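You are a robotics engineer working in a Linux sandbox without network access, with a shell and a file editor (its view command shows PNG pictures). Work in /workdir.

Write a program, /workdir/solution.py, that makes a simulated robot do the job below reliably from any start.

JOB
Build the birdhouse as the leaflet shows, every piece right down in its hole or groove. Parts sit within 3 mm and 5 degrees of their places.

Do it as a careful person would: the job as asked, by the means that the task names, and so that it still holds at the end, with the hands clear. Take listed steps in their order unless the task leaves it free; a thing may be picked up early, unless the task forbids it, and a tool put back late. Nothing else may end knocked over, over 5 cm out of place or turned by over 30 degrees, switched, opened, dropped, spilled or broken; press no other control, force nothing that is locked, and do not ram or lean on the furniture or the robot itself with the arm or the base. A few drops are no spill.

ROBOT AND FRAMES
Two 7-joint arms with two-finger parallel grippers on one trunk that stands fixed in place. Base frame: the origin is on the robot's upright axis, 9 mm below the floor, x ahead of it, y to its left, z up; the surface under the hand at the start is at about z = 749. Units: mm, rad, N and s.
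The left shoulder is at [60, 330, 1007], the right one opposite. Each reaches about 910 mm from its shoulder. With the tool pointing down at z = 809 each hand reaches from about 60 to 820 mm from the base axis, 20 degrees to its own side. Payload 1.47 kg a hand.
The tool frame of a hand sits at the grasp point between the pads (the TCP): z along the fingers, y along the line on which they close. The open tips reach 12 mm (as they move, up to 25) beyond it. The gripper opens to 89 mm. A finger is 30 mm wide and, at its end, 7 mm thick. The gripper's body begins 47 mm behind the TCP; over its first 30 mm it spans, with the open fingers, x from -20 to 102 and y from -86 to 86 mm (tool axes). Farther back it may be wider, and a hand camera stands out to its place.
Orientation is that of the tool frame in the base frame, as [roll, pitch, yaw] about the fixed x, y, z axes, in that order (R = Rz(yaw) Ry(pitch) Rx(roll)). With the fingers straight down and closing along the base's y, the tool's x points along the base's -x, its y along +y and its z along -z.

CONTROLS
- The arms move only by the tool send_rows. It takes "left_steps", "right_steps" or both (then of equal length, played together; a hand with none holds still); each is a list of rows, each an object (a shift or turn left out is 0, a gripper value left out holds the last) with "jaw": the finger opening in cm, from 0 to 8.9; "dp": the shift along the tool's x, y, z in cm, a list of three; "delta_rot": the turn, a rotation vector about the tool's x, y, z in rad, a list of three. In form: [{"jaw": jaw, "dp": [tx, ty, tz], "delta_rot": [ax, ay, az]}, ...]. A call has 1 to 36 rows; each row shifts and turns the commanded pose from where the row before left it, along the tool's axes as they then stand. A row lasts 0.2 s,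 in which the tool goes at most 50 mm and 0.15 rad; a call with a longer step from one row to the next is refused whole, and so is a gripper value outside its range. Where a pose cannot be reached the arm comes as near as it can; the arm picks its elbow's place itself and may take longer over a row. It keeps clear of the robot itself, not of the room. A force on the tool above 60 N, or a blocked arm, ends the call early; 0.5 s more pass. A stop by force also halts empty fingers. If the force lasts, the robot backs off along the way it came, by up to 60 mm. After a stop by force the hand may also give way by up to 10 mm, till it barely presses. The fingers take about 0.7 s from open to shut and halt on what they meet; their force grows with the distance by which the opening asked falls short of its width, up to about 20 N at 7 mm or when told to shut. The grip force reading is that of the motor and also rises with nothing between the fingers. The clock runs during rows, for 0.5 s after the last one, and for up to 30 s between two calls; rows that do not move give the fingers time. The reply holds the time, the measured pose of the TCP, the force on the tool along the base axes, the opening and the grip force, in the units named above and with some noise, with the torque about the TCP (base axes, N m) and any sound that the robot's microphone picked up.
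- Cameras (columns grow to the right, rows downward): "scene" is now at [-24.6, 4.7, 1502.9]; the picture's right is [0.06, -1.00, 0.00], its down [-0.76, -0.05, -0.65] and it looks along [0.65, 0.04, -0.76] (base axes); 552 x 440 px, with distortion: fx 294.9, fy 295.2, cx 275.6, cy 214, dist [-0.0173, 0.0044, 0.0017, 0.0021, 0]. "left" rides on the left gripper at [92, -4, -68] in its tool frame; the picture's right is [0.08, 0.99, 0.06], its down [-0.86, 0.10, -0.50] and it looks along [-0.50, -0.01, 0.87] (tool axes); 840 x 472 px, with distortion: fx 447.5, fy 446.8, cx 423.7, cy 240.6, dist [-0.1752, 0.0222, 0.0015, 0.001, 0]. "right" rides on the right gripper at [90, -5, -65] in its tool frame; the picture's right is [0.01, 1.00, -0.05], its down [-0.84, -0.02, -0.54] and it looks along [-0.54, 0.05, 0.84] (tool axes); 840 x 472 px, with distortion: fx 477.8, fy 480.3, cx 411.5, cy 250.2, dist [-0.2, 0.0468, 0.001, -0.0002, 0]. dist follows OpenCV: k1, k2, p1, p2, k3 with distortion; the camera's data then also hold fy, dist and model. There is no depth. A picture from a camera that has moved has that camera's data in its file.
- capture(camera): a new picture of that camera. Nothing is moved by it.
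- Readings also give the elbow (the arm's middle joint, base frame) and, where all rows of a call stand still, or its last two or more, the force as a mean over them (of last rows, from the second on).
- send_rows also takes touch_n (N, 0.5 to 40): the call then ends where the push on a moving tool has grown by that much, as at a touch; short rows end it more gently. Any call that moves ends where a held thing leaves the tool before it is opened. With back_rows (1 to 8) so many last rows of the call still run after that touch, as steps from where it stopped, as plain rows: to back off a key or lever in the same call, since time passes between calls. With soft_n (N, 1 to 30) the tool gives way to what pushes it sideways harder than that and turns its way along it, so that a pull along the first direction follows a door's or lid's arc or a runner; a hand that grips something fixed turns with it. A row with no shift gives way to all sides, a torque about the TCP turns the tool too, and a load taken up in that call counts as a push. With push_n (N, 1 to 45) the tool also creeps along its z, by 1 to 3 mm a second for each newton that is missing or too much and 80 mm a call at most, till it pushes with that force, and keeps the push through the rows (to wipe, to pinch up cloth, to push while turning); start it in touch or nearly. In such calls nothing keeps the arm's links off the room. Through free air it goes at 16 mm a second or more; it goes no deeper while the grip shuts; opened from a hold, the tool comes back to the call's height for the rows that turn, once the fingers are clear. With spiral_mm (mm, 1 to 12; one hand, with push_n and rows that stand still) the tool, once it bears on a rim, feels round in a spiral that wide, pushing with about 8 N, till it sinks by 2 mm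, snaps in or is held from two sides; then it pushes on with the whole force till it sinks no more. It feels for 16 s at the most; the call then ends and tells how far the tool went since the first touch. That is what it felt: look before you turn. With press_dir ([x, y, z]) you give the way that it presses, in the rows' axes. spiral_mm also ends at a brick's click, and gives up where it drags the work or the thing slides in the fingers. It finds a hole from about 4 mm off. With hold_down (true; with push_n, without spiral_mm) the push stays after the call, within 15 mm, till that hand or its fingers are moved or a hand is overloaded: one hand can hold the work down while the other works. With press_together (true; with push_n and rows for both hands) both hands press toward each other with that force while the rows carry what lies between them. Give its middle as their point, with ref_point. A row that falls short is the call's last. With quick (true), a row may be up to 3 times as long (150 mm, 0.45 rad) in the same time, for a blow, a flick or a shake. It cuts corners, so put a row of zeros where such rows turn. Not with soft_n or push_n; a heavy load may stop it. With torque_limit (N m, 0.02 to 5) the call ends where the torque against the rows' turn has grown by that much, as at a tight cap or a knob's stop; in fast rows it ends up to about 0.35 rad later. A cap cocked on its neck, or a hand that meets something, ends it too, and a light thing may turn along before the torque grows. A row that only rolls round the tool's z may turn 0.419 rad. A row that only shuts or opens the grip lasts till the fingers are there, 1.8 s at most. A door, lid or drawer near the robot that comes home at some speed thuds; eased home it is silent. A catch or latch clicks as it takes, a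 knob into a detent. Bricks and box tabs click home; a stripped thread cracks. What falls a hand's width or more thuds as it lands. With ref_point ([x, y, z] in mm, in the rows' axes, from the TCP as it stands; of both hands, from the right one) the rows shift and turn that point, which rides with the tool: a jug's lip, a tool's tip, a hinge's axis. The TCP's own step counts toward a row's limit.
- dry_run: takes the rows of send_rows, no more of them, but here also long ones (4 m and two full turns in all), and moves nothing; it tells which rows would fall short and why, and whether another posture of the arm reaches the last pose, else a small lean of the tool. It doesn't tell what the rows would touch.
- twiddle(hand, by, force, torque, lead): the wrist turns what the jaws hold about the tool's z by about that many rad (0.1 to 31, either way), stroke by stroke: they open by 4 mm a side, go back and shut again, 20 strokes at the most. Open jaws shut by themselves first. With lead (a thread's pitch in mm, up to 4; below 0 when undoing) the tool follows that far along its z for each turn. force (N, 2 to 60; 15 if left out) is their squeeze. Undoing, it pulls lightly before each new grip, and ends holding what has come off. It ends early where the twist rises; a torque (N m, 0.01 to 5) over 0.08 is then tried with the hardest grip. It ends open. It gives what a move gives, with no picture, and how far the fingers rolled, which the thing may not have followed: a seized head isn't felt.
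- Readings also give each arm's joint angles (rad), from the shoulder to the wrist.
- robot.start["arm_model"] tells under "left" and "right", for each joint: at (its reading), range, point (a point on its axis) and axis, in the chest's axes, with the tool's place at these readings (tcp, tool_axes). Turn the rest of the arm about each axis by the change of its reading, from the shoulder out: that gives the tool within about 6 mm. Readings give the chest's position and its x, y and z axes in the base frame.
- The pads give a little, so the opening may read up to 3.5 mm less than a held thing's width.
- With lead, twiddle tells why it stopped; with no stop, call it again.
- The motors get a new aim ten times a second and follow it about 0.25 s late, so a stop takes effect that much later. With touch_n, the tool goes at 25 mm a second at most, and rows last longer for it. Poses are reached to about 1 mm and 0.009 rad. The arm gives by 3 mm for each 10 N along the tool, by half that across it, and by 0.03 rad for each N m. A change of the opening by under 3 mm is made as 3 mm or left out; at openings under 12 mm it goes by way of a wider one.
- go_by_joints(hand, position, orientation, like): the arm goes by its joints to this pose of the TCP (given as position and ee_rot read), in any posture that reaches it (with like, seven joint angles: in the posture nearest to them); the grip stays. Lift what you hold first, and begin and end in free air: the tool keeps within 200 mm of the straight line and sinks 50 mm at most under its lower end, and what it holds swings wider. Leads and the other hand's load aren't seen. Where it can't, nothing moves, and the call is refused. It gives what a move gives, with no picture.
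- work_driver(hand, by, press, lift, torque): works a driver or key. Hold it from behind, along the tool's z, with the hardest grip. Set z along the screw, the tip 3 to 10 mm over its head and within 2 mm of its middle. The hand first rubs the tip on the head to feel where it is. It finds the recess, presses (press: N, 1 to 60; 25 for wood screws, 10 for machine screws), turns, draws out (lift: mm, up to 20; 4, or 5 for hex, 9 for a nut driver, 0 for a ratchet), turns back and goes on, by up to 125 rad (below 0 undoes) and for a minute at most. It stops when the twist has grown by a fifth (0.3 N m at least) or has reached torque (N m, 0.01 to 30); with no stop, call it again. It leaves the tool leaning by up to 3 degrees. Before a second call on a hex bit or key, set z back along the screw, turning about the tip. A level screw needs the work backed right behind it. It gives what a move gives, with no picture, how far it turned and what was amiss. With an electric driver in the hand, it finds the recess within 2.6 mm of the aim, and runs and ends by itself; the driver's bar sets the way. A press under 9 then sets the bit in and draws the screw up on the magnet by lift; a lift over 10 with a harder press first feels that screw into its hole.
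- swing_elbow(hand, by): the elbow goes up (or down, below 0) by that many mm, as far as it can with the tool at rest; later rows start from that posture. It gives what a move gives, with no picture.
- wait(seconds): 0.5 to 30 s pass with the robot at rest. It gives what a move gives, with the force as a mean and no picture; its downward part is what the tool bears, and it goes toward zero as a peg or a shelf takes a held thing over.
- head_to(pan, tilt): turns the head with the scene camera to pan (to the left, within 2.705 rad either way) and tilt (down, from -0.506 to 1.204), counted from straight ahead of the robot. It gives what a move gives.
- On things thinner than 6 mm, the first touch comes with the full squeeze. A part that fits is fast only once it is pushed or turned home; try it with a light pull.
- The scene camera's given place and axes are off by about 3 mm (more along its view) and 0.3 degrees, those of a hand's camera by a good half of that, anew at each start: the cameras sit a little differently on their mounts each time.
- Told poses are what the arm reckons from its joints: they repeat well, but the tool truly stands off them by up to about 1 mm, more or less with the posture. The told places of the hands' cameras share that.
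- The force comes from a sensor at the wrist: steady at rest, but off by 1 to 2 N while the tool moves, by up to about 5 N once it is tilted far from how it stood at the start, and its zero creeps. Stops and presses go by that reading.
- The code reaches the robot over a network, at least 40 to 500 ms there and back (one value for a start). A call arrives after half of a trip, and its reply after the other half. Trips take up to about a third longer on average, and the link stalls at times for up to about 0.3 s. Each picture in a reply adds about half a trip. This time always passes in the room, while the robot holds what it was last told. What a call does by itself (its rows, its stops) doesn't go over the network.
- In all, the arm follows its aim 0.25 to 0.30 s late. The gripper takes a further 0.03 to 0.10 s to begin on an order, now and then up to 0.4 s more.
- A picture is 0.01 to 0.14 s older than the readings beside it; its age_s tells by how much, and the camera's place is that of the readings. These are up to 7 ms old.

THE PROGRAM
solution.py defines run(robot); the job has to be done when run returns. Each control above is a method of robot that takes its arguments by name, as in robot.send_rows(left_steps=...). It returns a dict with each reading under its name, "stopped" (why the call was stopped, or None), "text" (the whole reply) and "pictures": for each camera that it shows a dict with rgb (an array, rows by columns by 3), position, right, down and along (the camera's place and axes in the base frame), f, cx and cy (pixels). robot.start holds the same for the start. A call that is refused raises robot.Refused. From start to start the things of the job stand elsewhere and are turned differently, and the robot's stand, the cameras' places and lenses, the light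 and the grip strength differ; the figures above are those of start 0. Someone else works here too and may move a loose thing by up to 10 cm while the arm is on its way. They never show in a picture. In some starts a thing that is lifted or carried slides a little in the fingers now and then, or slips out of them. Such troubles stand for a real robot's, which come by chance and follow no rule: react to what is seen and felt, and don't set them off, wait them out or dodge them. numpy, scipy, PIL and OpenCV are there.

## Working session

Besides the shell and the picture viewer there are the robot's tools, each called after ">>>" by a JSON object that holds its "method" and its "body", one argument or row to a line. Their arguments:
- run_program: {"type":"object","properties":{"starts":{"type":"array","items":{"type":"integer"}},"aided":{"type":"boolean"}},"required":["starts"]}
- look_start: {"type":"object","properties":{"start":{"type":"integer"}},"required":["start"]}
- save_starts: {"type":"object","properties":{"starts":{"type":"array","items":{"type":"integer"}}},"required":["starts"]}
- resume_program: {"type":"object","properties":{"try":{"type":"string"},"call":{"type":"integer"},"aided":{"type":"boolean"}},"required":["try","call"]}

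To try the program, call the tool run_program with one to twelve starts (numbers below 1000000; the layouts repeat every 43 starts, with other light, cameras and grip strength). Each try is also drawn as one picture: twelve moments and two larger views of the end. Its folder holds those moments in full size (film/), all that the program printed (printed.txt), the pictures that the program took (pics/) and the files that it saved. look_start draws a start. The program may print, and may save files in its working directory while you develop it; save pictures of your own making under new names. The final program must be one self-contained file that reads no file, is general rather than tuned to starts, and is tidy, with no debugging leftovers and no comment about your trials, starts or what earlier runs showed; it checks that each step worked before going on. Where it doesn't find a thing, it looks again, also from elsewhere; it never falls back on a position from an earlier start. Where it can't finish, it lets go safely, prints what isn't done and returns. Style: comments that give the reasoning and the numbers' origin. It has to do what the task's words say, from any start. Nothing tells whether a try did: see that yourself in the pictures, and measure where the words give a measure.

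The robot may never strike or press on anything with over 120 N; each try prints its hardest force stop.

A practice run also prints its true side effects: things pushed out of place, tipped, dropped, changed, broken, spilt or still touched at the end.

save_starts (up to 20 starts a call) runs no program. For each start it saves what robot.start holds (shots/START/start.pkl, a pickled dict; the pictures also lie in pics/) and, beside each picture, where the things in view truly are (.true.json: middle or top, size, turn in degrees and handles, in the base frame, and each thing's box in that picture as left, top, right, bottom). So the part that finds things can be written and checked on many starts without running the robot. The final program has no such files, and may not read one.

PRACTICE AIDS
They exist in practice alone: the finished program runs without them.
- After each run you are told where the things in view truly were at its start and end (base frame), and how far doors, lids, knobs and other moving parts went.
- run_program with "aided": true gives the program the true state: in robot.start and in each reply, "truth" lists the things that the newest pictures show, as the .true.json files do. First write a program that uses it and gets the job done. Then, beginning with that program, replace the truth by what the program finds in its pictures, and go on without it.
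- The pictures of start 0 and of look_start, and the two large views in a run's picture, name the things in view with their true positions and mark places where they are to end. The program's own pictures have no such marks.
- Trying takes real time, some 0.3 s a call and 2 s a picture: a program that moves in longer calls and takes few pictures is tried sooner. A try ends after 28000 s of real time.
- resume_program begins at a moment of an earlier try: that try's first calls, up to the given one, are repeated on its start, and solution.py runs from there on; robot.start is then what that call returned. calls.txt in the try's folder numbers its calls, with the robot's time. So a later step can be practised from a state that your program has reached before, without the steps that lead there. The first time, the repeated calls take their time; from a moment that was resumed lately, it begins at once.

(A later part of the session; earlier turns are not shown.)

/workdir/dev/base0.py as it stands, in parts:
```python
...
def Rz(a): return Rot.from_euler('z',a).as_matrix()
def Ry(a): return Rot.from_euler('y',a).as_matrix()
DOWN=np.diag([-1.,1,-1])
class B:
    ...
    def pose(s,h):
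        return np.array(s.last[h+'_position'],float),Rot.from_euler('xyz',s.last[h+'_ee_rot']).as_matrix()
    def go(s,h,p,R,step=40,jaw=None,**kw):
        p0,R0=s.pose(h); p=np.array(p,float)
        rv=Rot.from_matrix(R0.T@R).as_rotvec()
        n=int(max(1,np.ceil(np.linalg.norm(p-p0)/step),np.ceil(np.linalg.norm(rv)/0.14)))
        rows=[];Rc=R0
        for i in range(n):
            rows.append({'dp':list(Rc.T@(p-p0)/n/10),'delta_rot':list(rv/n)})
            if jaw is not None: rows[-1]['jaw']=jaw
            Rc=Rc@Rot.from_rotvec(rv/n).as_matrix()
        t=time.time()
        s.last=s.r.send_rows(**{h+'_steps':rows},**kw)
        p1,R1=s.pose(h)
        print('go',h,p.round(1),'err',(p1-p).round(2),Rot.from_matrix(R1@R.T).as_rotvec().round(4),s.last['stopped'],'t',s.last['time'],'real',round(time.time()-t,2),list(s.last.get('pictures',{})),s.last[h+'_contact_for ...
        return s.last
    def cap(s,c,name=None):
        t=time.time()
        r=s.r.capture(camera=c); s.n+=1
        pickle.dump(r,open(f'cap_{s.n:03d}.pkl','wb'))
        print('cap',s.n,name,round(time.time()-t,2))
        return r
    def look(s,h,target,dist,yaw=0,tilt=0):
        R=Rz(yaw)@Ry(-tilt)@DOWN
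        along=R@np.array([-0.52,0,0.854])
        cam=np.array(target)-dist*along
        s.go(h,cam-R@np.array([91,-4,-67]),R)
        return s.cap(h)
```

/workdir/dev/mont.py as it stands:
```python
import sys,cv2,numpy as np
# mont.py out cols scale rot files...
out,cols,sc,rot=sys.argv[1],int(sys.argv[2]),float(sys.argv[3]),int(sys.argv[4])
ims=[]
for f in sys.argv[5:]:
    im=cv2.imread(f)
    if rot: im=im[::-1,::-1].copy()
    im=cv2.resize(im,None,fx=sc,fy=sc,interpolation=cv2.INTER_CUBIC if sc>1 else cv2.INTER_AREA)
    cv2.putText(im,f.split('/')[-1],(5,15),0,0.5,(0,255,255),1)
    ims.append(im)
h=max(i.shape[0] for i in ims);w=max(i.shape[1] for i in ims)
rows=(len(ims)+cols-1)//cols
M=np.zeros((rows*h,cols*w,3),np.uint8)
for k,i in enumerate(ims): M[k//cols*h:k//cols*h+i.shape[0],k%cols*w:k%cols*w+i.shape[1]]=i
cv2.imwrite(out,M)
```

View /workdir/dev/a.png

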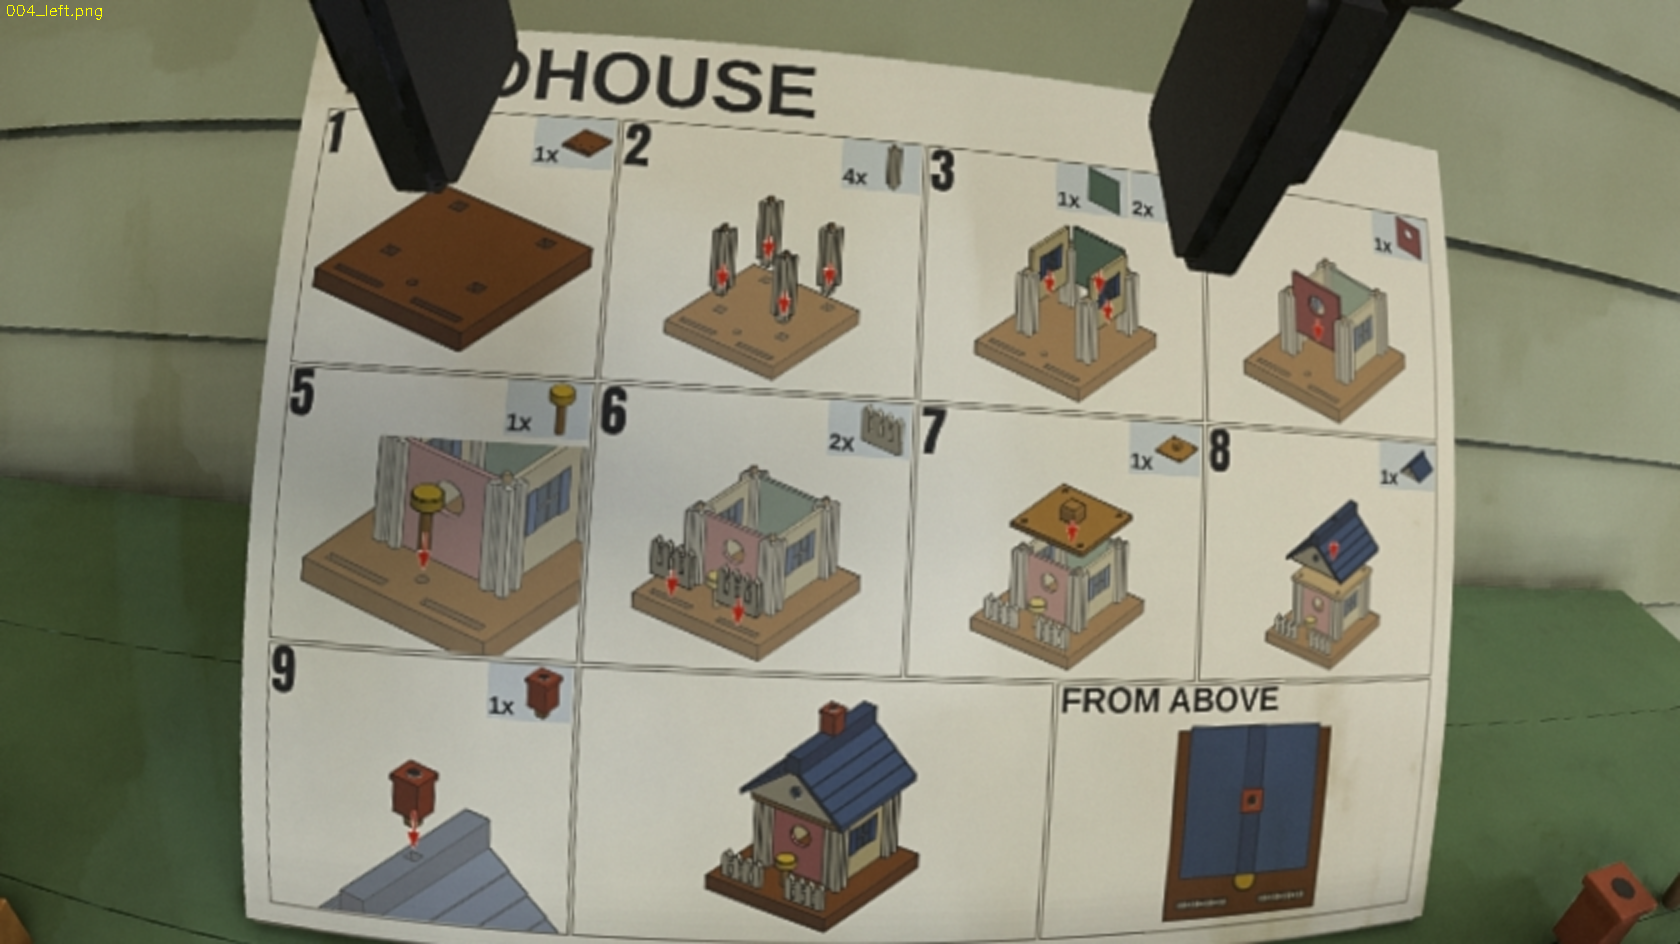

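View /workdir/dev/b.png

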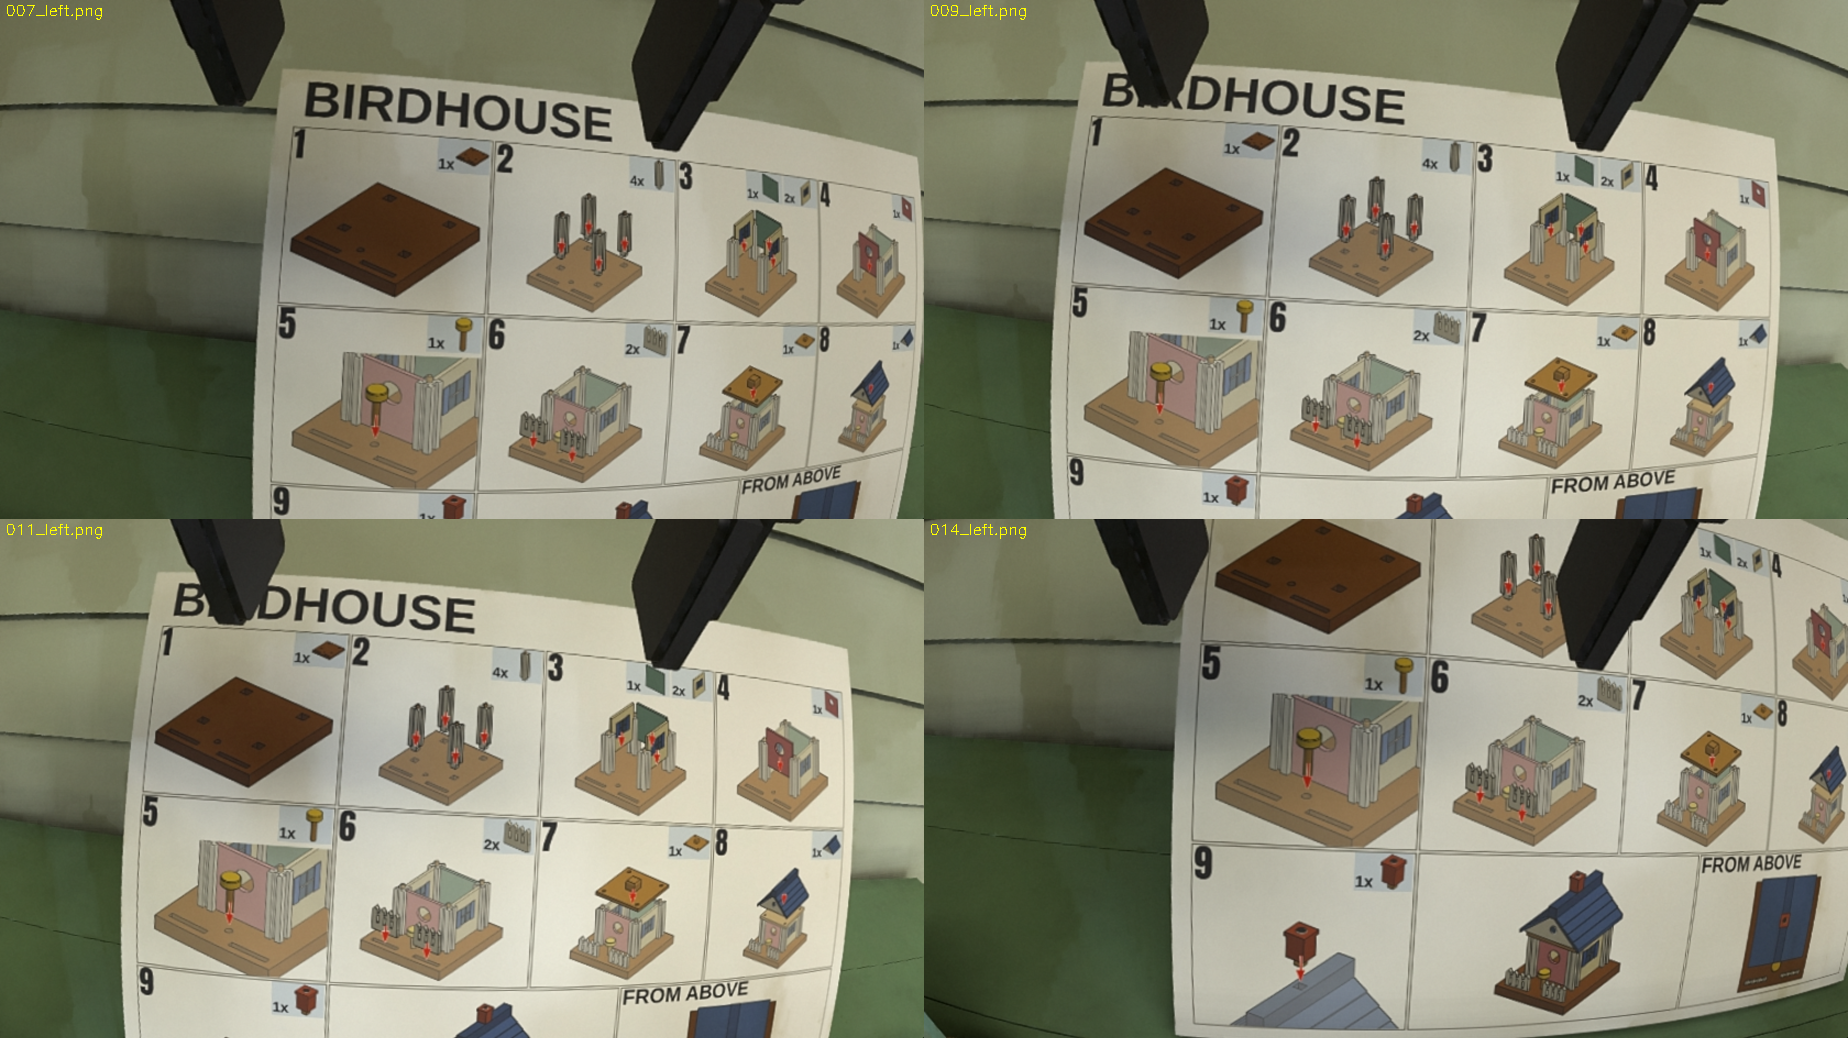

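View /workdir/dev/c.png

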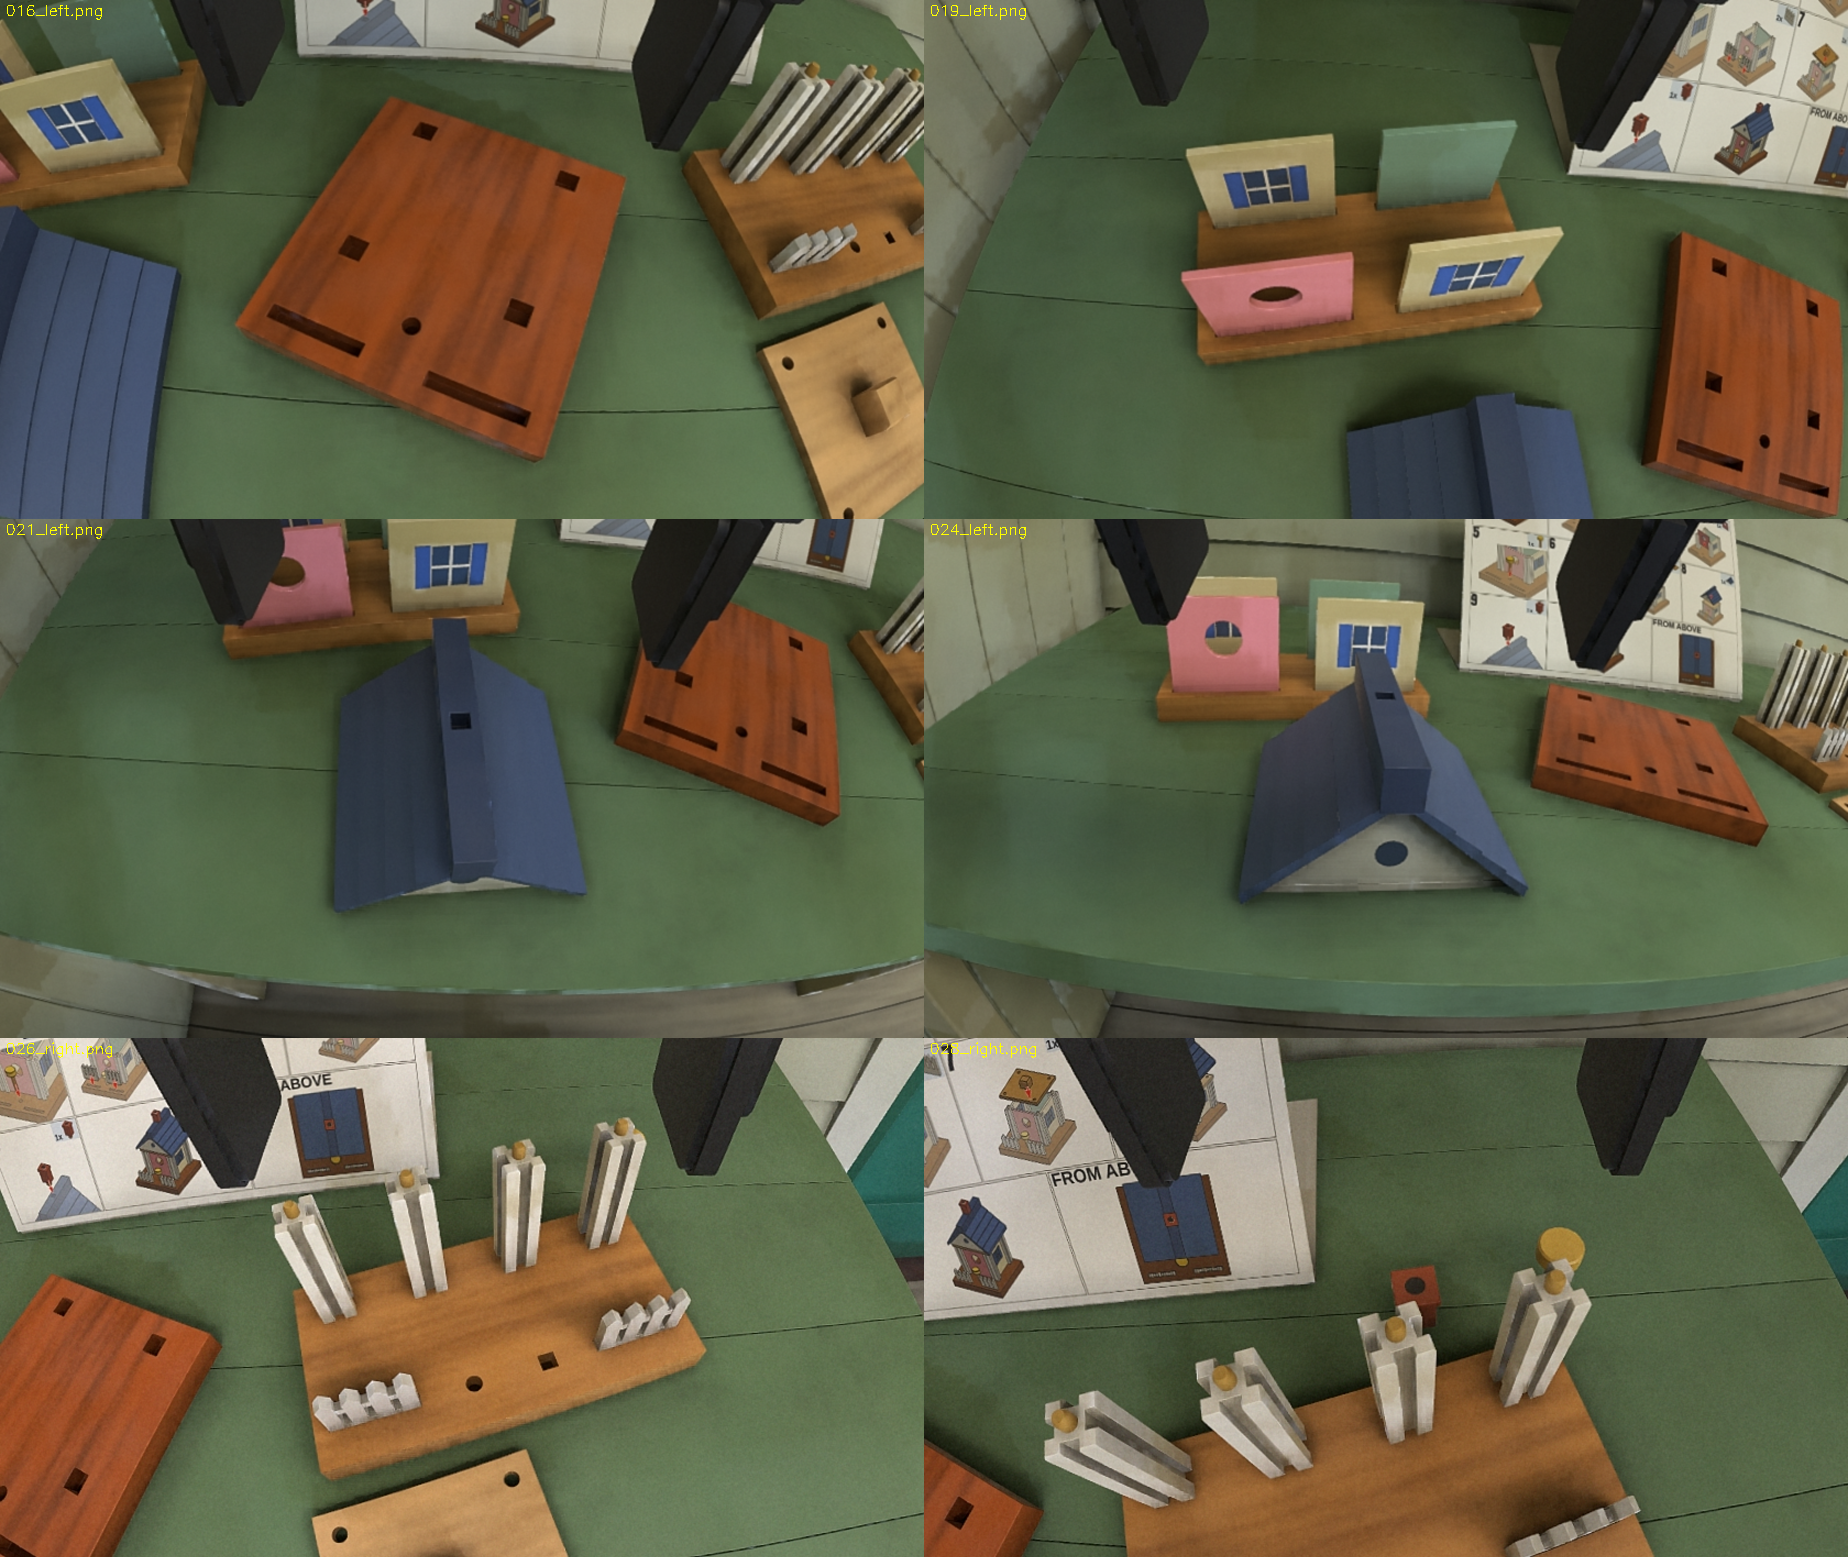

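```bash
cd /workdir; cat dev/base0.py > solution.py; cat >> solution.py <<'E'
def run(robot):
    b=B(robot)
    def show(tag,h='left'):
        r=b.last; print(tag,r['time'],r[h+'_position'],r[h+'_ee_rot'],r[h+'_joint angles'],r[h+'_contact_force'],r[h+'_opening'])
    show('start')
    for i in range(2):
        b.last=robot.send_rows(left_steps=[{'dp':[-4,0,0]}]*2); show('x+80')
        b.last=robot.wait(seconds=0.5); show('wait')
        b.last=robot.send_rows(left_steps=[{}]); show('zero')
    for d in (0.02,0.02,0.02,-0.02,-0.02,-0.02,0.05,0.05,-0.1):
        b.last=robot.send_rows(left_steps=[{'dp':[0,d,0]}]); show('y%+.1f'%(d*10))
    for d in (0.003,0.003,-0.003,-0.003):
        b.last=robot.send_rows(left_steps=[{'delta_rot':[0,d,0]}]); show('ry%+.3f'%(d))
    r=robot.dry_run(left_steps=[{'dp':[-30,0,0]}]); print(r)
    r=robot.dry_run(left_steps=[{'dp':[-3,0,0]}]); print(r)
    def gj(h,p,R,like=None):
        t=time.time()
        kw={} if like is None else {'like':like}
        try:
            b.last=robot.go_by_joints(hand=h,position=list(map(float,p)),orientation=list(Rot.from_matrix(R).as_euler('xyz')),**kw)
        except robot.Refused as e: print('refused',e)
        show('gj %s real %.1f'%(p,time.time()-t),h)
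    gj('left',[450,300,1050],Rz(np.pi)@DOWN,[0,0,0,1.9,0,1.3,0])
    print(b.last['text']); print(b.last.keys())
    b.last=robot.wait(seconds=0.5); show('wait')
    gj('right',[450,-300,1050],Rz(np.pi/2)@DOWN,[0,0,0,1.9,0,1.3,1.57])
    b.go('left',[450,50,1100],Rz(np.pi/2)@DOWN)
    b.look('right',[450,50,1170],300,np.pi/2,1.02)
    for j in (4,0.6):
        b.go('left',[450,50,1100],Rz(np.pi/2)@DOWN,jaw=j); show('jaw')
        b.last=robot.wait(seconds=0.5); show('wait')
        b.cap('right'); b.cap('left')
    b.go('left',[450,50,1100],Rz(np.pi)@DOWN)
    b.cap('right')
    b.last=robot.head_to(pan=0,tilt=0.9); print(b.last.keys(),list(b.last['pictures']))
    b.cap('scene')
E
```

```text
(no output)
```

>>> {"method": "run_program", "body": {
  "starts": [1],
  "aided": true
}}

```text
start 1: the program ran to its end; ended at 45 s after 39 calls; force stops 0; side effects: none; picture: runs/006_start1/film.png
truly, at the start (base frame, mm): birdhouse floor middle [503.0, 20.0, 760.0], turned 13.0 degrees; grooved corner post middle [680.0, -228.0, 824.0], turned 86.0 degrees; grooved corner post middle [675.0, -297.0, 824.0], turned 86.0 degrees; grooved corner post middle [671.0, -366.0, 824.0], turned 86.0 degrees; grooved corner post middle [666.0, -435.0, 824.0], turned 86.0 degrees; pink door wall middle [661.0, 368.0, 811.0], turned 78.0 degrees; cream window wall middle [569.0, 388.0, 811.0], turned 78.0 degrees; green plain wall middle [632.0, 237.0, 811.0], turned 78.0 degrees; cream window wall middle [540.0, 257.0, 811.0], turned 78.0 degrees; picket fence middle [591.0, -231.0, 787.0], turned 86.0 degrees; picket fence middle [578.0, -419.0, 787.0], turned 86.0 degrees; yellow perch middle [443.0, -383.0, 778.0], turned -6.0 degrees;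 pine ceiling board middle [448.0, -240.0, 766.0], turned -103.0 degrees; blue roof middle [413.0, 291.0, 795.0], turned -111.0 degrees; red chimney middle [501.0, -439.0, 773.0], turned -108.0 degrees; post block middle [626.0, -328.0, 761.0], turned -94.0 degrees
truly, at the end (base frame, mm): birdhouse floor middle [503.0, 20.0, 760.0], turned 13.0 degrees; grooved corner post middle [680.0, -228.0, 824.0], turned 86.0 degrees; grooved corner post middle [675.0, -297.0, 824.0], turned 86.0 degrees; grooved corner post middle [671.0, -366.0, 824.0], turned 86.0 degrees; grooved corner post middle [666.0, -435.0, 824.0], turned 86.0 degrees; pink door wall middle [661.0, 368.0, 811.0], turned 78.0 degrees; cream window wall middle [569.0, 388.0, 811.0], turned 78.0 degrees; green plain wall middle [632.0, 237.0, 811.0], turned 78.0 degrees; cream window wall middle [540.0, 257.0, 811.0], turned 78.0 degrees; picket fence middle [591.0, -231.0, 787.0], turned 86.0 degrees; picket fence middle [578.0, -419.0, 787.0], turned 86.0 degrees; yellow perch middle [443.0, -383.0, 778.0], turned -6.0 degrees; pine ceiling board middle [448.0, -240.0, 766.0], turned -103.0 degrees; blue roof middle [413.0, 291.0, 795.0], turned -111.0 degrees; red chimney middle [501.0, -439.0, 773.0], turned -108.0 degrees
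t_force', 'left_wrist_torque', 'left_opening', 'left_gripper_force', 'left_joint angles', 'left_elbow', 'right_position', 'right_ee_rot', 'right_contact_force', 'right_wrist_torque', 'right_opening', 'right_gripper_force', 'right_joint angles', 'right_elbow', 'chest position', 'chest axes', 'head pan, tilt', 'truth', 'pictures'])
wait 23.5 [450.4, 299.8, 1050.0] [3.14, -0.003, -0.002] [0.052, -0.3, 0.021, 2.11, 0.009, 1.328, 0.068] [-0.2, 0.1, 0.4] 88.8
gj [450, -300, 1050] real 3.5 29.1 [449.9, -300.1, 1050.0] [3.142, 0.002, -1.572] [0.106, -0.298, -0.026, 2.107, -0.007, 1.333, 1.656] [0.1, 0.1, 0.0] 88.8
go left [ 450.   50. 1100.] err [ 0.2  0.3 -0.3] [ 0.005   0.0036 -0.0002] None t 32.1 real 2.04 [] [0.1, 0.0, 0.3] [0.391, 0.017, 0.236, 1.639, -0.007, 1.491, -0.942]
go right [ 446.  -145.2 1213.6] err [ 0.2  -0.26  0.57] [0.001  0.0045 0.0041] None t 34.4 real 1.56 [] [1.2, 0.4, -0.2] [0.208, -0.307, -0.22, 1.962, 0.956, 1.525, 1.499]
cap 1 None 1.02
go left [ 450.   50. 1100.] err [ 0.3 -0.4  0.4] [-0.007   0.0036 -0.0052] None t 36.1 real 0.98 [] [-0.3, 0.2, 0.3] [0.387, 0.012, 0.234, 1.644, 0.003, 1.484, -0.955]
jaw 36.1 [450.3, 49.6, 1100.4] [3.138, -0.007, -1.576] [0.387, 0.012, 0.234, 1.644, 0.003, 1.484, -0.955] [-0.3, 0.2, 0.3] 40.3
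wait 37.3 [450.3, 49.5, 1100.4] [3.138, -0.007, -1.576] [0.387, 0.012, 0.234, 1.644, 0.003, 1.484, -0.955] [-0.2, 0.0, 0.2] 40.3
cap 2 None 0.81
cap 3 None 0.76
go left [ 450.   50. 1100.] err [ 0.   0.4 -0.7] [ 0.002  -0.0056  0.0038] None t 38.5 real 0.65 [] [-0.1, -0.3, 0.2] [0.391, 0.009, 0.236, 1.653, -0.007, 1.478, -0.941]
jaw 38.5 [450.0, 50.4, 1099.3] [-3.136, 0.002, -1.567] [0.391, 0.009, 0.236, 1.653, -0.007, 1.478, -0.941] [-0.1, -0.3, 0.2] 6.3
wait 39.7 [450.0, 50.3, 1099.5] [-3.136, 0.002, -1.567] [0.391, 0.009, 0.236, 1.651, -0.007, 1.478, -0.941] [-0.1, -0.3, 0.2] 6.3
cap 4 None 1.03
cap 5 None 0.82
go left [ 450.   50. 1100.] err [ 0.2  0.2 -0.3] [0.0004 0.     0.004 ] None t 43.2 real 1.99 [] [0.0, 0.0, 0.2] [0.391, 0.012, 0.234, 1.646, -0.003, 1.484, 0.628]
cap 6 None 0.75
dict_keys(['stopped', 'text', 'time', 'left_position', 'left_ee_rot', 'left_contact_force', 'left_wrist_torque', 'left_opening', 'left_gripper_force', 'left_joint angles', 'left_elbow', 'right_position', 'right_ee_rot', 'right_contact_force', 'right_wrist_torque', 'right_opening', 'right_gripper_force', 'right_joint angles', 'right_elbow', 'chest position', 'chest axes', 'head pan, tilt', 'truth', 'pictures']) []
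cap 7 None 0.5
```

```bash
cd /workdir/dev; head -24 ../runs/006_start1/printed.txt | cut -c1-900; ls ../runs/006_start1/pics/*.png | xargs -n1 basename | tr '\n' ' '; python mont.py a.png 2 1 0 $(ls ../runs/006_start1/pics/0[1-9]*.png | head -6)
```

```text
start 0.0 [384.0, 75.1, 1087.2] [-3.141, 0.0, -3.142] [0.761, -0.223, -0.084, 1.932, -0.019, 1.433, -2.459] [0.0, 0.0, 0.0] 88.8
x+80 1.3 [464.3, 75.0, 1086.6] [3.14, -0.002, -3.142] [0.709, 0.002, -0.147, 1.696, 0.0, 1.447, -2.58] [0.0, 0.2, 0.2] 88.8
wait 2.4 [464.2, 75.0, 1086.8] [-3.141, 0.0, -3.142] [0.709, 0.0, -0.145, 1.696, 0.0, 1.445, -2.58] [-0.1, 0.2, 0.2] 88.8
zero 3.3 [464.2, 75.0, 1086.8] [-3.141, 0.0, -3.142] [0.709, 0.0, -0.145, 1.696, 0.0, 1.445, -2.58] [0.0, 0.3, 0.5] 88.8
x+80 4.4 [544.3, 75.4, 1087.0] [-3.141, -0.002, -3.142] [0.628, 0.26, -0.178, 1.374, 0.047, 1.513, -2.688] [0.1, -0.1, 0.3] 88.8
wait 5.5 [544.1, 75.5, 1087.0] [-3.141, 0.0, -3.142] [0.63, 0.257, -0.178, 1.379, 0.045, 1.511, -2.688] [-0.3, 0.0, -0.1] 88.8
zero 6.4 [544.1, 75.5, 1087.0] [-3.141, 0.0, -3.142] [0.63, 0.257, -0.178, 1.377, 0.045, 1.511, -2.686] [-0.2, 0.1, -0.1] 88.8
y+0.2 7.3 [544.1, 75.5, 1087.0] [-3.141, 0.0, -3.142] [0.63, 0.257, -0.178, 1.377, 0.045, 1.511, -2.688] [-0.1, 0.3, -0.2] 88.8
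y+0.2 8.2 [544.1, 75.5, 1087.0] [-3.141, 0.0, -3.142] [0.63, 0.257, -0.178, 1.377, 0.045, 1.511, -2.688] [-0.3, 0.2, -0.2] 88.8
y+0.2 9.1 [544.1, 75.5, 1087.0] [-3.141, 0.0, -3.142] [0.63, 0.257, -0.178, 1.377, 0.045, 1.511, -2.688] [0.0, 0.2, -0.1] 88.8
y-0.2 10.0 [544.1, 75.5, 1087.0] [-3.141, 0.0, -3.142] [0.63, 0.257, -0.178, 1.377, 0.045, 1.511, -2.688] [-0.2, 0.3, -0.1] 88.8
y-0.2 10.9 [544.1, 75.5, 1087.0] [-3.141, 0.0, -3.142] [0.63, 0.257, -0.178, 1.377, 0.045, 1.511, -2.686] [-0.2, 0.2, 0.0] 88.8
y-0.2 11.8 [544.2, 75.5, 1087.0] [-3.141, 0.0, -3.142] [0.63, 0.257, -0.178, 1.377, 0.045, 1.511, -2.688] [-0.2, 0.2, -0.1] 88.8
y+0.5 12.7 [544.1, 75.5, 1087.0] [-3.141, 0.0, -3.142] [0.63, 0.257, -0.178, 1.377, 0.045, 1.511, -2.688] [0.0, 0.3, -0.1] 88.8
y+0.5 13.6 [544.4, 76.5, 1087.0] [-3.141, 0.0, -3.142] [0.628, 0.255, -0.178, 1.381, 0.045, 1.51, -2.688] [0.0, 0.1, 0.1] 88.8
y-1.0 14.5 [544.0, 75.5, 1087.2] [-3.141, 0.0, -3.142] [0.63, 0.257, -0.178, 1.377, 0.045, 1.511, -2.686] [-0.1, 0.1, 0.1] 88.8
ry+0.003 15.4 [544.1, 75.7, 1087.2] [-3.141, 0.0, -3.142] [0.63, 0.257, -0.178, 1.379, 0.045, 1.51, -2.686] [0.0, 0.2, -0.1] 88.8
ry+0.003 16.3 [544.1, 75.8, 1087.5] [-3.142, -0.009, -3.141] [0.627, 0.265, -0.178, 1.365, 0.051, 1.524, -2.69] [0.0, -0.1, 0.3] 88.8
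ry-0.003 17.2 [544.2, 75.5, 1087.1] [-3.141, 0.0, 3.141] [0.628, 0.258, -0.176, 1.377, 0.045, 1.51, -2.686] [0.0, -0.2, 0.2] 88.8
ry-0.003 18.1 [544.0, 75.6, 1087.2] [-3.141, 0.0, 3.141] [0.628, 0.257, -0.176, 1.379, 0.045, 1.51, -2.686] [0.0, -0.1, 0.0] 88.8
{'stopped': None, 'text': 'left hand would fall short: row 1 (row 1: the arm is stretched; short by 201.0 mm and 0.0 rad; no clear posture reaches the last pose from here)', 'left hand would fall short': 'row 1 (row 1: the arm is stretched; short by 201.0 mm and 0.0 rad; no clear posture reaches the last pose from here)', 'truth': [{'name': 'birdhouse floor', 'centre': [503.0, 20.0, 760.0], 'size': [199.0, 218.0, 23.0], 'yaw': 13.0, 'tilt': 0, 'foot_top_z': [749.0, 772.0]}, {'name': 'grooved corner post', 'centre': [680.0, -228.0, 824.0], 'size': [25.0, 25.0, 127.0], 'yaw': 86.0, 'tilt': 0, 'foot_top_z': [760.0, 887.0]}, {'name': 'grooved corner post', 'centre': [675.0, -297.0, 824.0], 'size': [25.0, 25.0, 127.0], 'yaw': 86.0, 'tilt': 0, 'foot_top_z': [760.0, 887.0]}, {'name': 'grooved corner post', 'centre': [671.0, -366.0, 824.0], 'size': [25.0, 25.0, 127.0], 'yaw': 86.0, 'tilt': 0, 'f
{'stopped': None, 'text': 'every row is in reach', 'every row is in reach': '', 'truth': [{'name': 'birdhouse floor', 'centre': [503.0, 20.0, 760.0], 'size': [199.0, 218.0, 23.0], 'yaw': 13.0, 'tilt': 0, 'foot_top_z': [749.0, 772.0]}, {'name': 'grooved corner post', 'centre': [680.0, -228.0, 824.0], 'size': [25.0, 25.0, 127.0], 'yaw': 86.0, 'tilt': 0, 'foot_top_z': [760.0, 887.0]}, {'name': 'grooved corner post', 'centre': [675.0, -297.0, 824.0], 'size': [25.0, 25.0, 127.0], 'yaw': 86.0, 'tilt': 0, 'foot_top_z': [760.0, 887.0]}, {'name': 'grooved corner post', 'centre': [671.0, -366.0, 824.0], 'size': [25.0, 25.0, 127.0], 'yaw': 86.0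, 'tilt': 0, 'foot_top_z': [760.0, 887.0]}, {'name': 'grooved corner post', 'centre': [666.0, -435.0, 824.0], 'size': [25.0, 25.0, 127.0], 'yaw': 86.0, 'tilt': 0, 'foot_top_z': [760.0, 887.0]}, {'name': 'pink door wall', 'centre': [661.0, 368.0, 811.0], 'size
gj [450, 300, 1050] real 2.6 22.4 [450.5, 299.9, 1049.9] [3.138, -0.003, 0.0] [0.051, -0.3, 0.021, 2.11, 0.009, 1.328, 0.07] [-0.3, 0.1, 0.3] 88.8
time: 22.4
000_left.png 000_right.png 000_scene.png 033_right.png 036_right.png 037_left.png 041_right.png 042_left.png 044_right.png 046_scene.png 
```

View /workdir/dev/a.png

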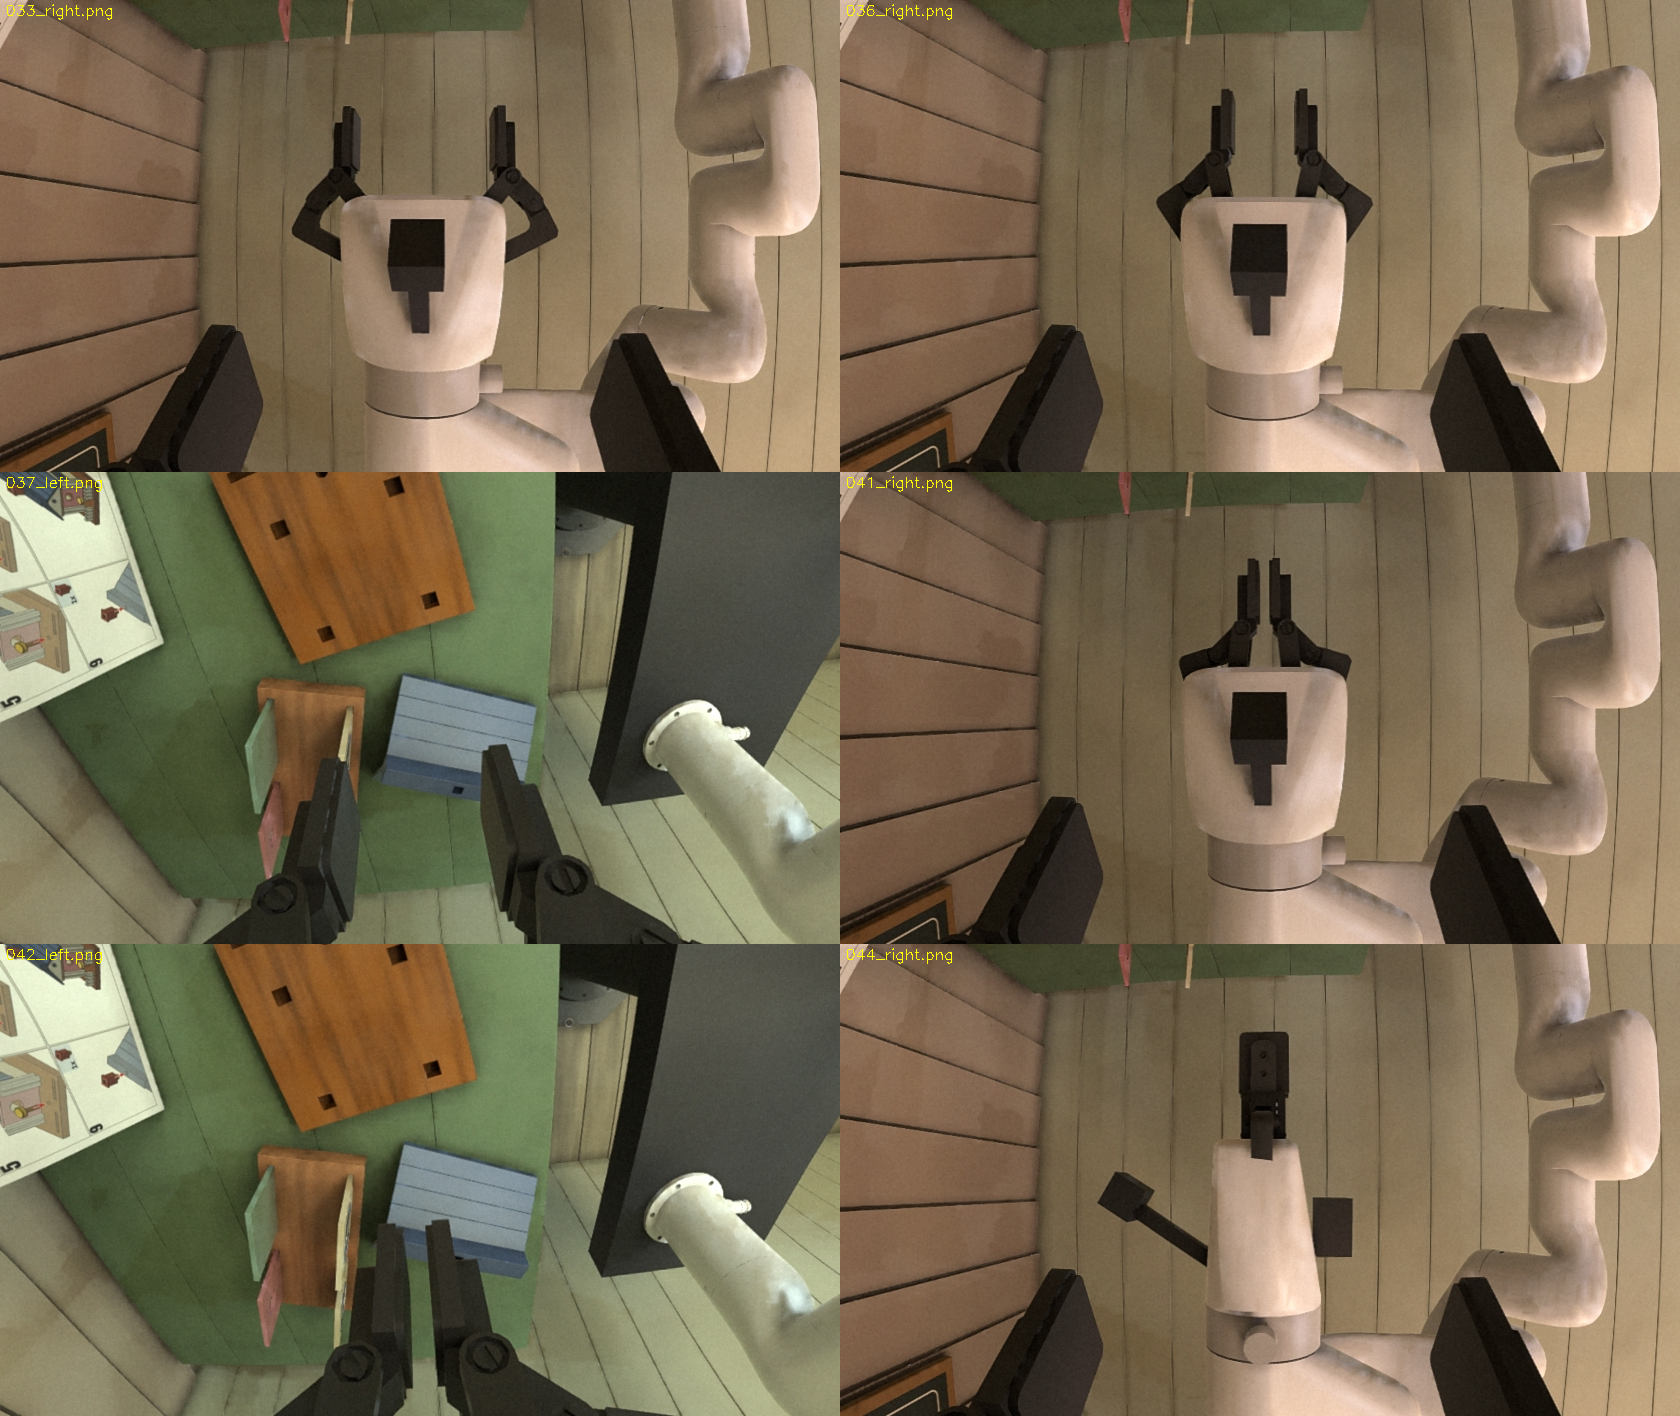

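```bash
cd /workdir; python - <<'E'
s=open('dev/base0.py').read()
s=s.replace("s.n=0\n","s.n=0; s.cmd={h:s.pose(h) for h in('left','right')}\n")
s=s.replace("p0,R0=s.pose(h); p=","p0,R0=s.cmd[h]; p=")
s=s.replace("        p1,R1=s.pose(h)\n","        p1,R1=s.pose(h); s.cmd[h]=(p,R) if np.linalg.norm(p1-p)<3 and not s.last['stopped'] else (p1,R1)\n")
s+='''    def gj(s,h,p,R,like=None):
        kw={} if like is None else {'like':like}
        s.last=s.r.go_by_joints(hand=h,position=list(map(float,p)),orientation=list(Rot.from_matrix(R).as_euler('xyz')),**kw)
        s.cmd[h]=(np.array(p,float),R)
    def jaw(s,h,j):
        s.last=s.r.send_rows(**{h+'_steps':[{'jaw':j/10}]}); print('jaw',j,s.last[h+'_opening'],s.last[h+'_gripper_force'],s.last[h+'_contact_force'])
    def up(s,h,dz,**kw):
        p,R=s.cmd[h]; return s.go(h,p+[0,0,dz],R,**kw)
'''
open('dev/base0.py','w').write(s)
E
cat dev/base0.py > solution.py; cat >> solution.py <<'E'
def run(robot):
    b=B(robot); D=np.radians
    b.gj('left',[450,300,1100],Rz(-np.pi/2)@DOWN,[0,0,0,1.9,0,1.3,1.57])
    b.gj('right',[450,-300,1100],Rz(np.pi/2)@DOWN,[0,0,0,1.9,0,1.3,1.57])
    items=[('right','post',(675,-297),887-5,86,50,[110,20]),('right','fence',(591,-231),815+5,86,35,[45]),('right','perch',(443,-383),807+8,90,55,[50]),
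           ('right','chim',(501,-439),797+4,72,55,[45]),('right','ceil',(448,-240),783+5,77,60,[35]),
           ('left','wall',(569,388),862,-102,35,[70]),('left','roof',(413,291),841+6,-111-90,50,[70])]
    for h,name,xy,z,yaw,op,depths in items:
        o='left' if h=='right' else 'right'; sg=1 if h=='right' else -1
        print('==',name)
        R=Rz(D(yaw))@DOWN
        b.go(h,[*xy,1050],R,jaw=op/10); b.go(h,[*xy,z+50],R); b.cap(h,name+' before'); b.go(h,[*xy,z],R,step=10); b.jaw(h,0)
        b.up(h,25,step=5); b.go(h,[*xy,1100],R)
        b.last=robot.wait(seconds=1); print('weight',b.last[h+'_contact_force'])
        P=np.array([450,-60*sg,1200]); R0=Rz(-sg*np.pi/2+sg*np.pi)@DOWN
        b.go(h,P,R0); b.cap(h,name+' own')
        dist=130 if name not in('ceil','roof','wall') else 220
        for d in depths: b.look(o,P-[0,0,d],dist if d>30 else 200,-sg*np.pi/2,1.02)
        b.go(h,P,Rz(np.pi)@DOWN); b.cap(o,name+' side')
        b.look(o,P-[0,0,30],300,-sg*np.pi/2,1.02)
        b.go(h,P,R0); b.go(h,P,Rz(sg*np.pi/2)@Ry(-1.0)@DOWN); b.cap(o,name+' under')
        b.go(h,P,R0); b.go(h,[*xy,1100],R); b.go(h,[*xy,z+25],R)
        b.go(h,[*xy,z],R,step=3,touch_n=6); print(b.last['stopped']); b.jaw(h,op); b.go(h,[*xy,1100],R)
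        if name=='ceil': b.go('left',[450,300,1150],Rz(-np.pi/2)@DOWN)
E
```

```text
(no output)
```

>>> {"method": "run_program", "body": {
  "starts": [1],
  "aided": true
}}

```text
start 1: the program ran to its end; ended at 311 s after 180 calls; force stops 0; side effects: none; picture: runs/007_start1/film.png
truly, at the start (base frame, mm): birdhouse floor middle [503.0, 20.0, 760.0], turned 13.0 degrees; grooved corner post middle [680.0, -228.0, 824.0], turned 86.0 degrees; grooved corner post middle [675.0, -297.0, 824.0], turned 86.0 degrees; grooved corner post middle [671.0, -366.0, 824.0], turned 86.0 degrees; grooved corner post middle [666.0, -435.0, 824.0], turned 86.0 degrees; pink door wall middle [661.0, 368.0, 811.0], turned 78.0 degrees; cream window wall middle [569.0, 388.0, 811.0], turned 78.0 degrees; green plain wall middle [632.0, 237.0, 811.0], turned 78.0 degrees; cream window wall middle [540.0, 257.0, 811.0], turned 78.0 degrees; picket fence middle [591.0, -231.0, 787.0], turned 86.0 degrees; picket fence middle [578.0, -419.0, 787.0], turned 86.0 degrees; yellow perch middle [443.0, -383.0, 778.0], turned -6.0 degrees; pine ceiling board middle [448.0, -240.0, 766.0], turned -103.0 degrees; blue roof middle [413.0, 291.0, 795.0], turned -111.0 degrees; red chimney middle [501.0, -439.0, 773.0], turned -108.0 degrees; post block middle [626.0, -328.0, 761.0], turned -94.0 degrees
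truly, at the end (base frame, mm): birdhouse floor middle [503.0, 20.0, 760.0], turned 13.0 degrees; grooved corner post middle [681.0, -221.0, 825.0], turned 86.0 degrees; grooved corner post middle [677.0, -268.0, 826.0], turned 86.0 degrees; grooved corner post middle [671.0, -366.0, 824.0], turned 86.0 degrees; grooved corner post middle [666.0, -435.0, 824.0], turned 86.0 degrees; pink door wall middle [660.0, 368.0, 811.0], turned 78.0 degrees; cream window wall middle [568.0, 388.0, 811.0], turned 78.0 degrees; green plain wall middle [632.0, 237.0, 811.0], turned 78.0 degrees; cream window wall middle [539.0, 257.0, 811.0], turned 78.0 degrees; picket fence middle [590.0, -231.0, 787.0], turned 86.0 degrees; picket fence middle [578.0, -419.0, 787.0], turned 86.0 degrees; yellow perch middle [442.0, -383.0, 778.0], turned -6.0 degrees; pine ceiling board middle [448.0, -239.0, 766.0], turned -103.0 degrees; blue roof middle [417.0, 290.0, 795.0], turned -111.0 degrees; red chimney middle [502.0, -439.0, 773.0], turned -108.0 degrees; wall block middle [600.0, 313.0, 761.0], turned -102.0 degrees
t 272.2 real 1.26 [] [0.1, -0.6, 0.1] [0.154, -0.187, -0.045, 2.62, -0.012, 0.712, -0.251]
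jaw 0 23.1 23.7 [0.0, -0.4, 0.3]
go left [413. 291. 872.] err [-1.2  0.7  0.7] [-0.0008  0.0024 -0.0015] None t 275.2 real 2.26 [] [0.1, -0.7, -1.4] [0.152, -0.246, -0.044, 2.592, -0.014, 0.799, -0.25]
go left [ 413.  291. 1100.] err [-0.1  0.2  1. ] [-0.0004  0.0034 -0.0015] None t 277.1 real 2.31 [] [0.0, -0.4, -1.6] [0.15, -0.407, -0.031, 2.053, -0.012, 1.499, -0.248]
weight [0.0, -0.4, -1.4]
go left [ 450.   60. 1200.] err [-0.6 -1.1  0.1] [ 0.002   0.0016 -0.0088] None t 282.2 real 4.53 [] [0.4, -0.9, -1.0] [0.195, 0.119, 0.468, 1.232, -0.054, 1.806, 2.21]
cap 39 roof own 1.05
go right [ 446.   -55.2 1173.3] err [-1.3   1.15 -1.13] [-0.001  -0.0008 -0.0016] None t 283.8 real 1.61 [] [1.1, 0.2, 0.0] [0.206, -0.295, 0.01, 2.077, 1.056, 1.278, 1.499]
cap 40 None 1.1
go left [ 450.   60. 1200.] err [-0.9  0.2 -0.3] [ 0.0056 -0.002  -0.001 ] None t 288.0 real 4.69 [] [0.1, -0.6, -1.4] [0.136, 0.117, 0.532, 1.239, -0.066, 1.805, 0.649]
cap 41 roof side 0.88
go right [ 446.  -135.2 1213.6] err [-1.8   1.34 -1.03] [-0.002  -0.0008 -0.0026] None t 289.5 real 1.64 [] [1.4, 0.1, -0.7] [0.133, -0.318, -0.129, 1.979, 0.981, 1.508, 1.497]
cap 42 None 0.92
go left [ 450.   60. 1200.] err [-1.  -0.2 -0.7] [ 0.      0.0056 -0.0068] None t 292.8 real 3.85 [] [0.2, -0.4, -1.3] [0.225, 0.115, 0.429, 1.234, -0.047, 1.808, 2.206]
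go left [ 450.   60. 1200.] err [-1.   0.  -0.9] [ 0.005   0.0019 -0.0028] None t 295.1 real 3.12 [] [0.7, -1.1, -2.1] [0.073, -0.278, 0.101, 1.977, 1.035, 1.365, 1.55]
cap 43 roof under 0.86
go left [ 450.   60. 1200.] err [-0.7  0.4 -0.6] [-0.      0.0016  0.0002] None t 297.6 real 3.38 [] [0.1, -0.9, -1.1] [0.213, 0.11, 0.44, 1.241, -0.047, 1.801, 2.211]
go left [ 413.  291. 1100.] err [-0.4  0.   0.6] [ 0.0041  0.0006 -0.0035] None t 301.2 real 5.02 [] [0.1, -0.7, -1.4] [0.117, -0.41, -0.003, 2.058, -0.005, 1.494, -0.255]
go left [413. 291. 872.] err [-0.2  0.8  0.9] [ 0.0041  0.0006 -0.0005] None t 303.9 real 3.84 [] [0.0, -0.6, -1.3] [0.113, -0.244, -0.005, 2.59, -0.007, 0.798, -0.253]
go left [413. 291. 847.] err [1.2 0.4 4. ] [0.0066 0.0071 0.0005] None t 306.4 real 2.92 [] [1.1, -1.4, 4.1] [0.113, -0.185, -0.003, 2.606, -0.01, 0.726, -0.248]
None
jaw 50 49.6 0.0 [-0.1, -0.6, 0.2]
go left [ 413.  291. 1100.] err [-2.9  1.7 -3.1] [-0.0013 -0.0049 -0.0095] None t 311.1 real 1.87 [] [-0.1, -0.6, 0.1] [0.113, -0.426, -0.007, 2.082, -0.002, 1.48, -0.267]
```

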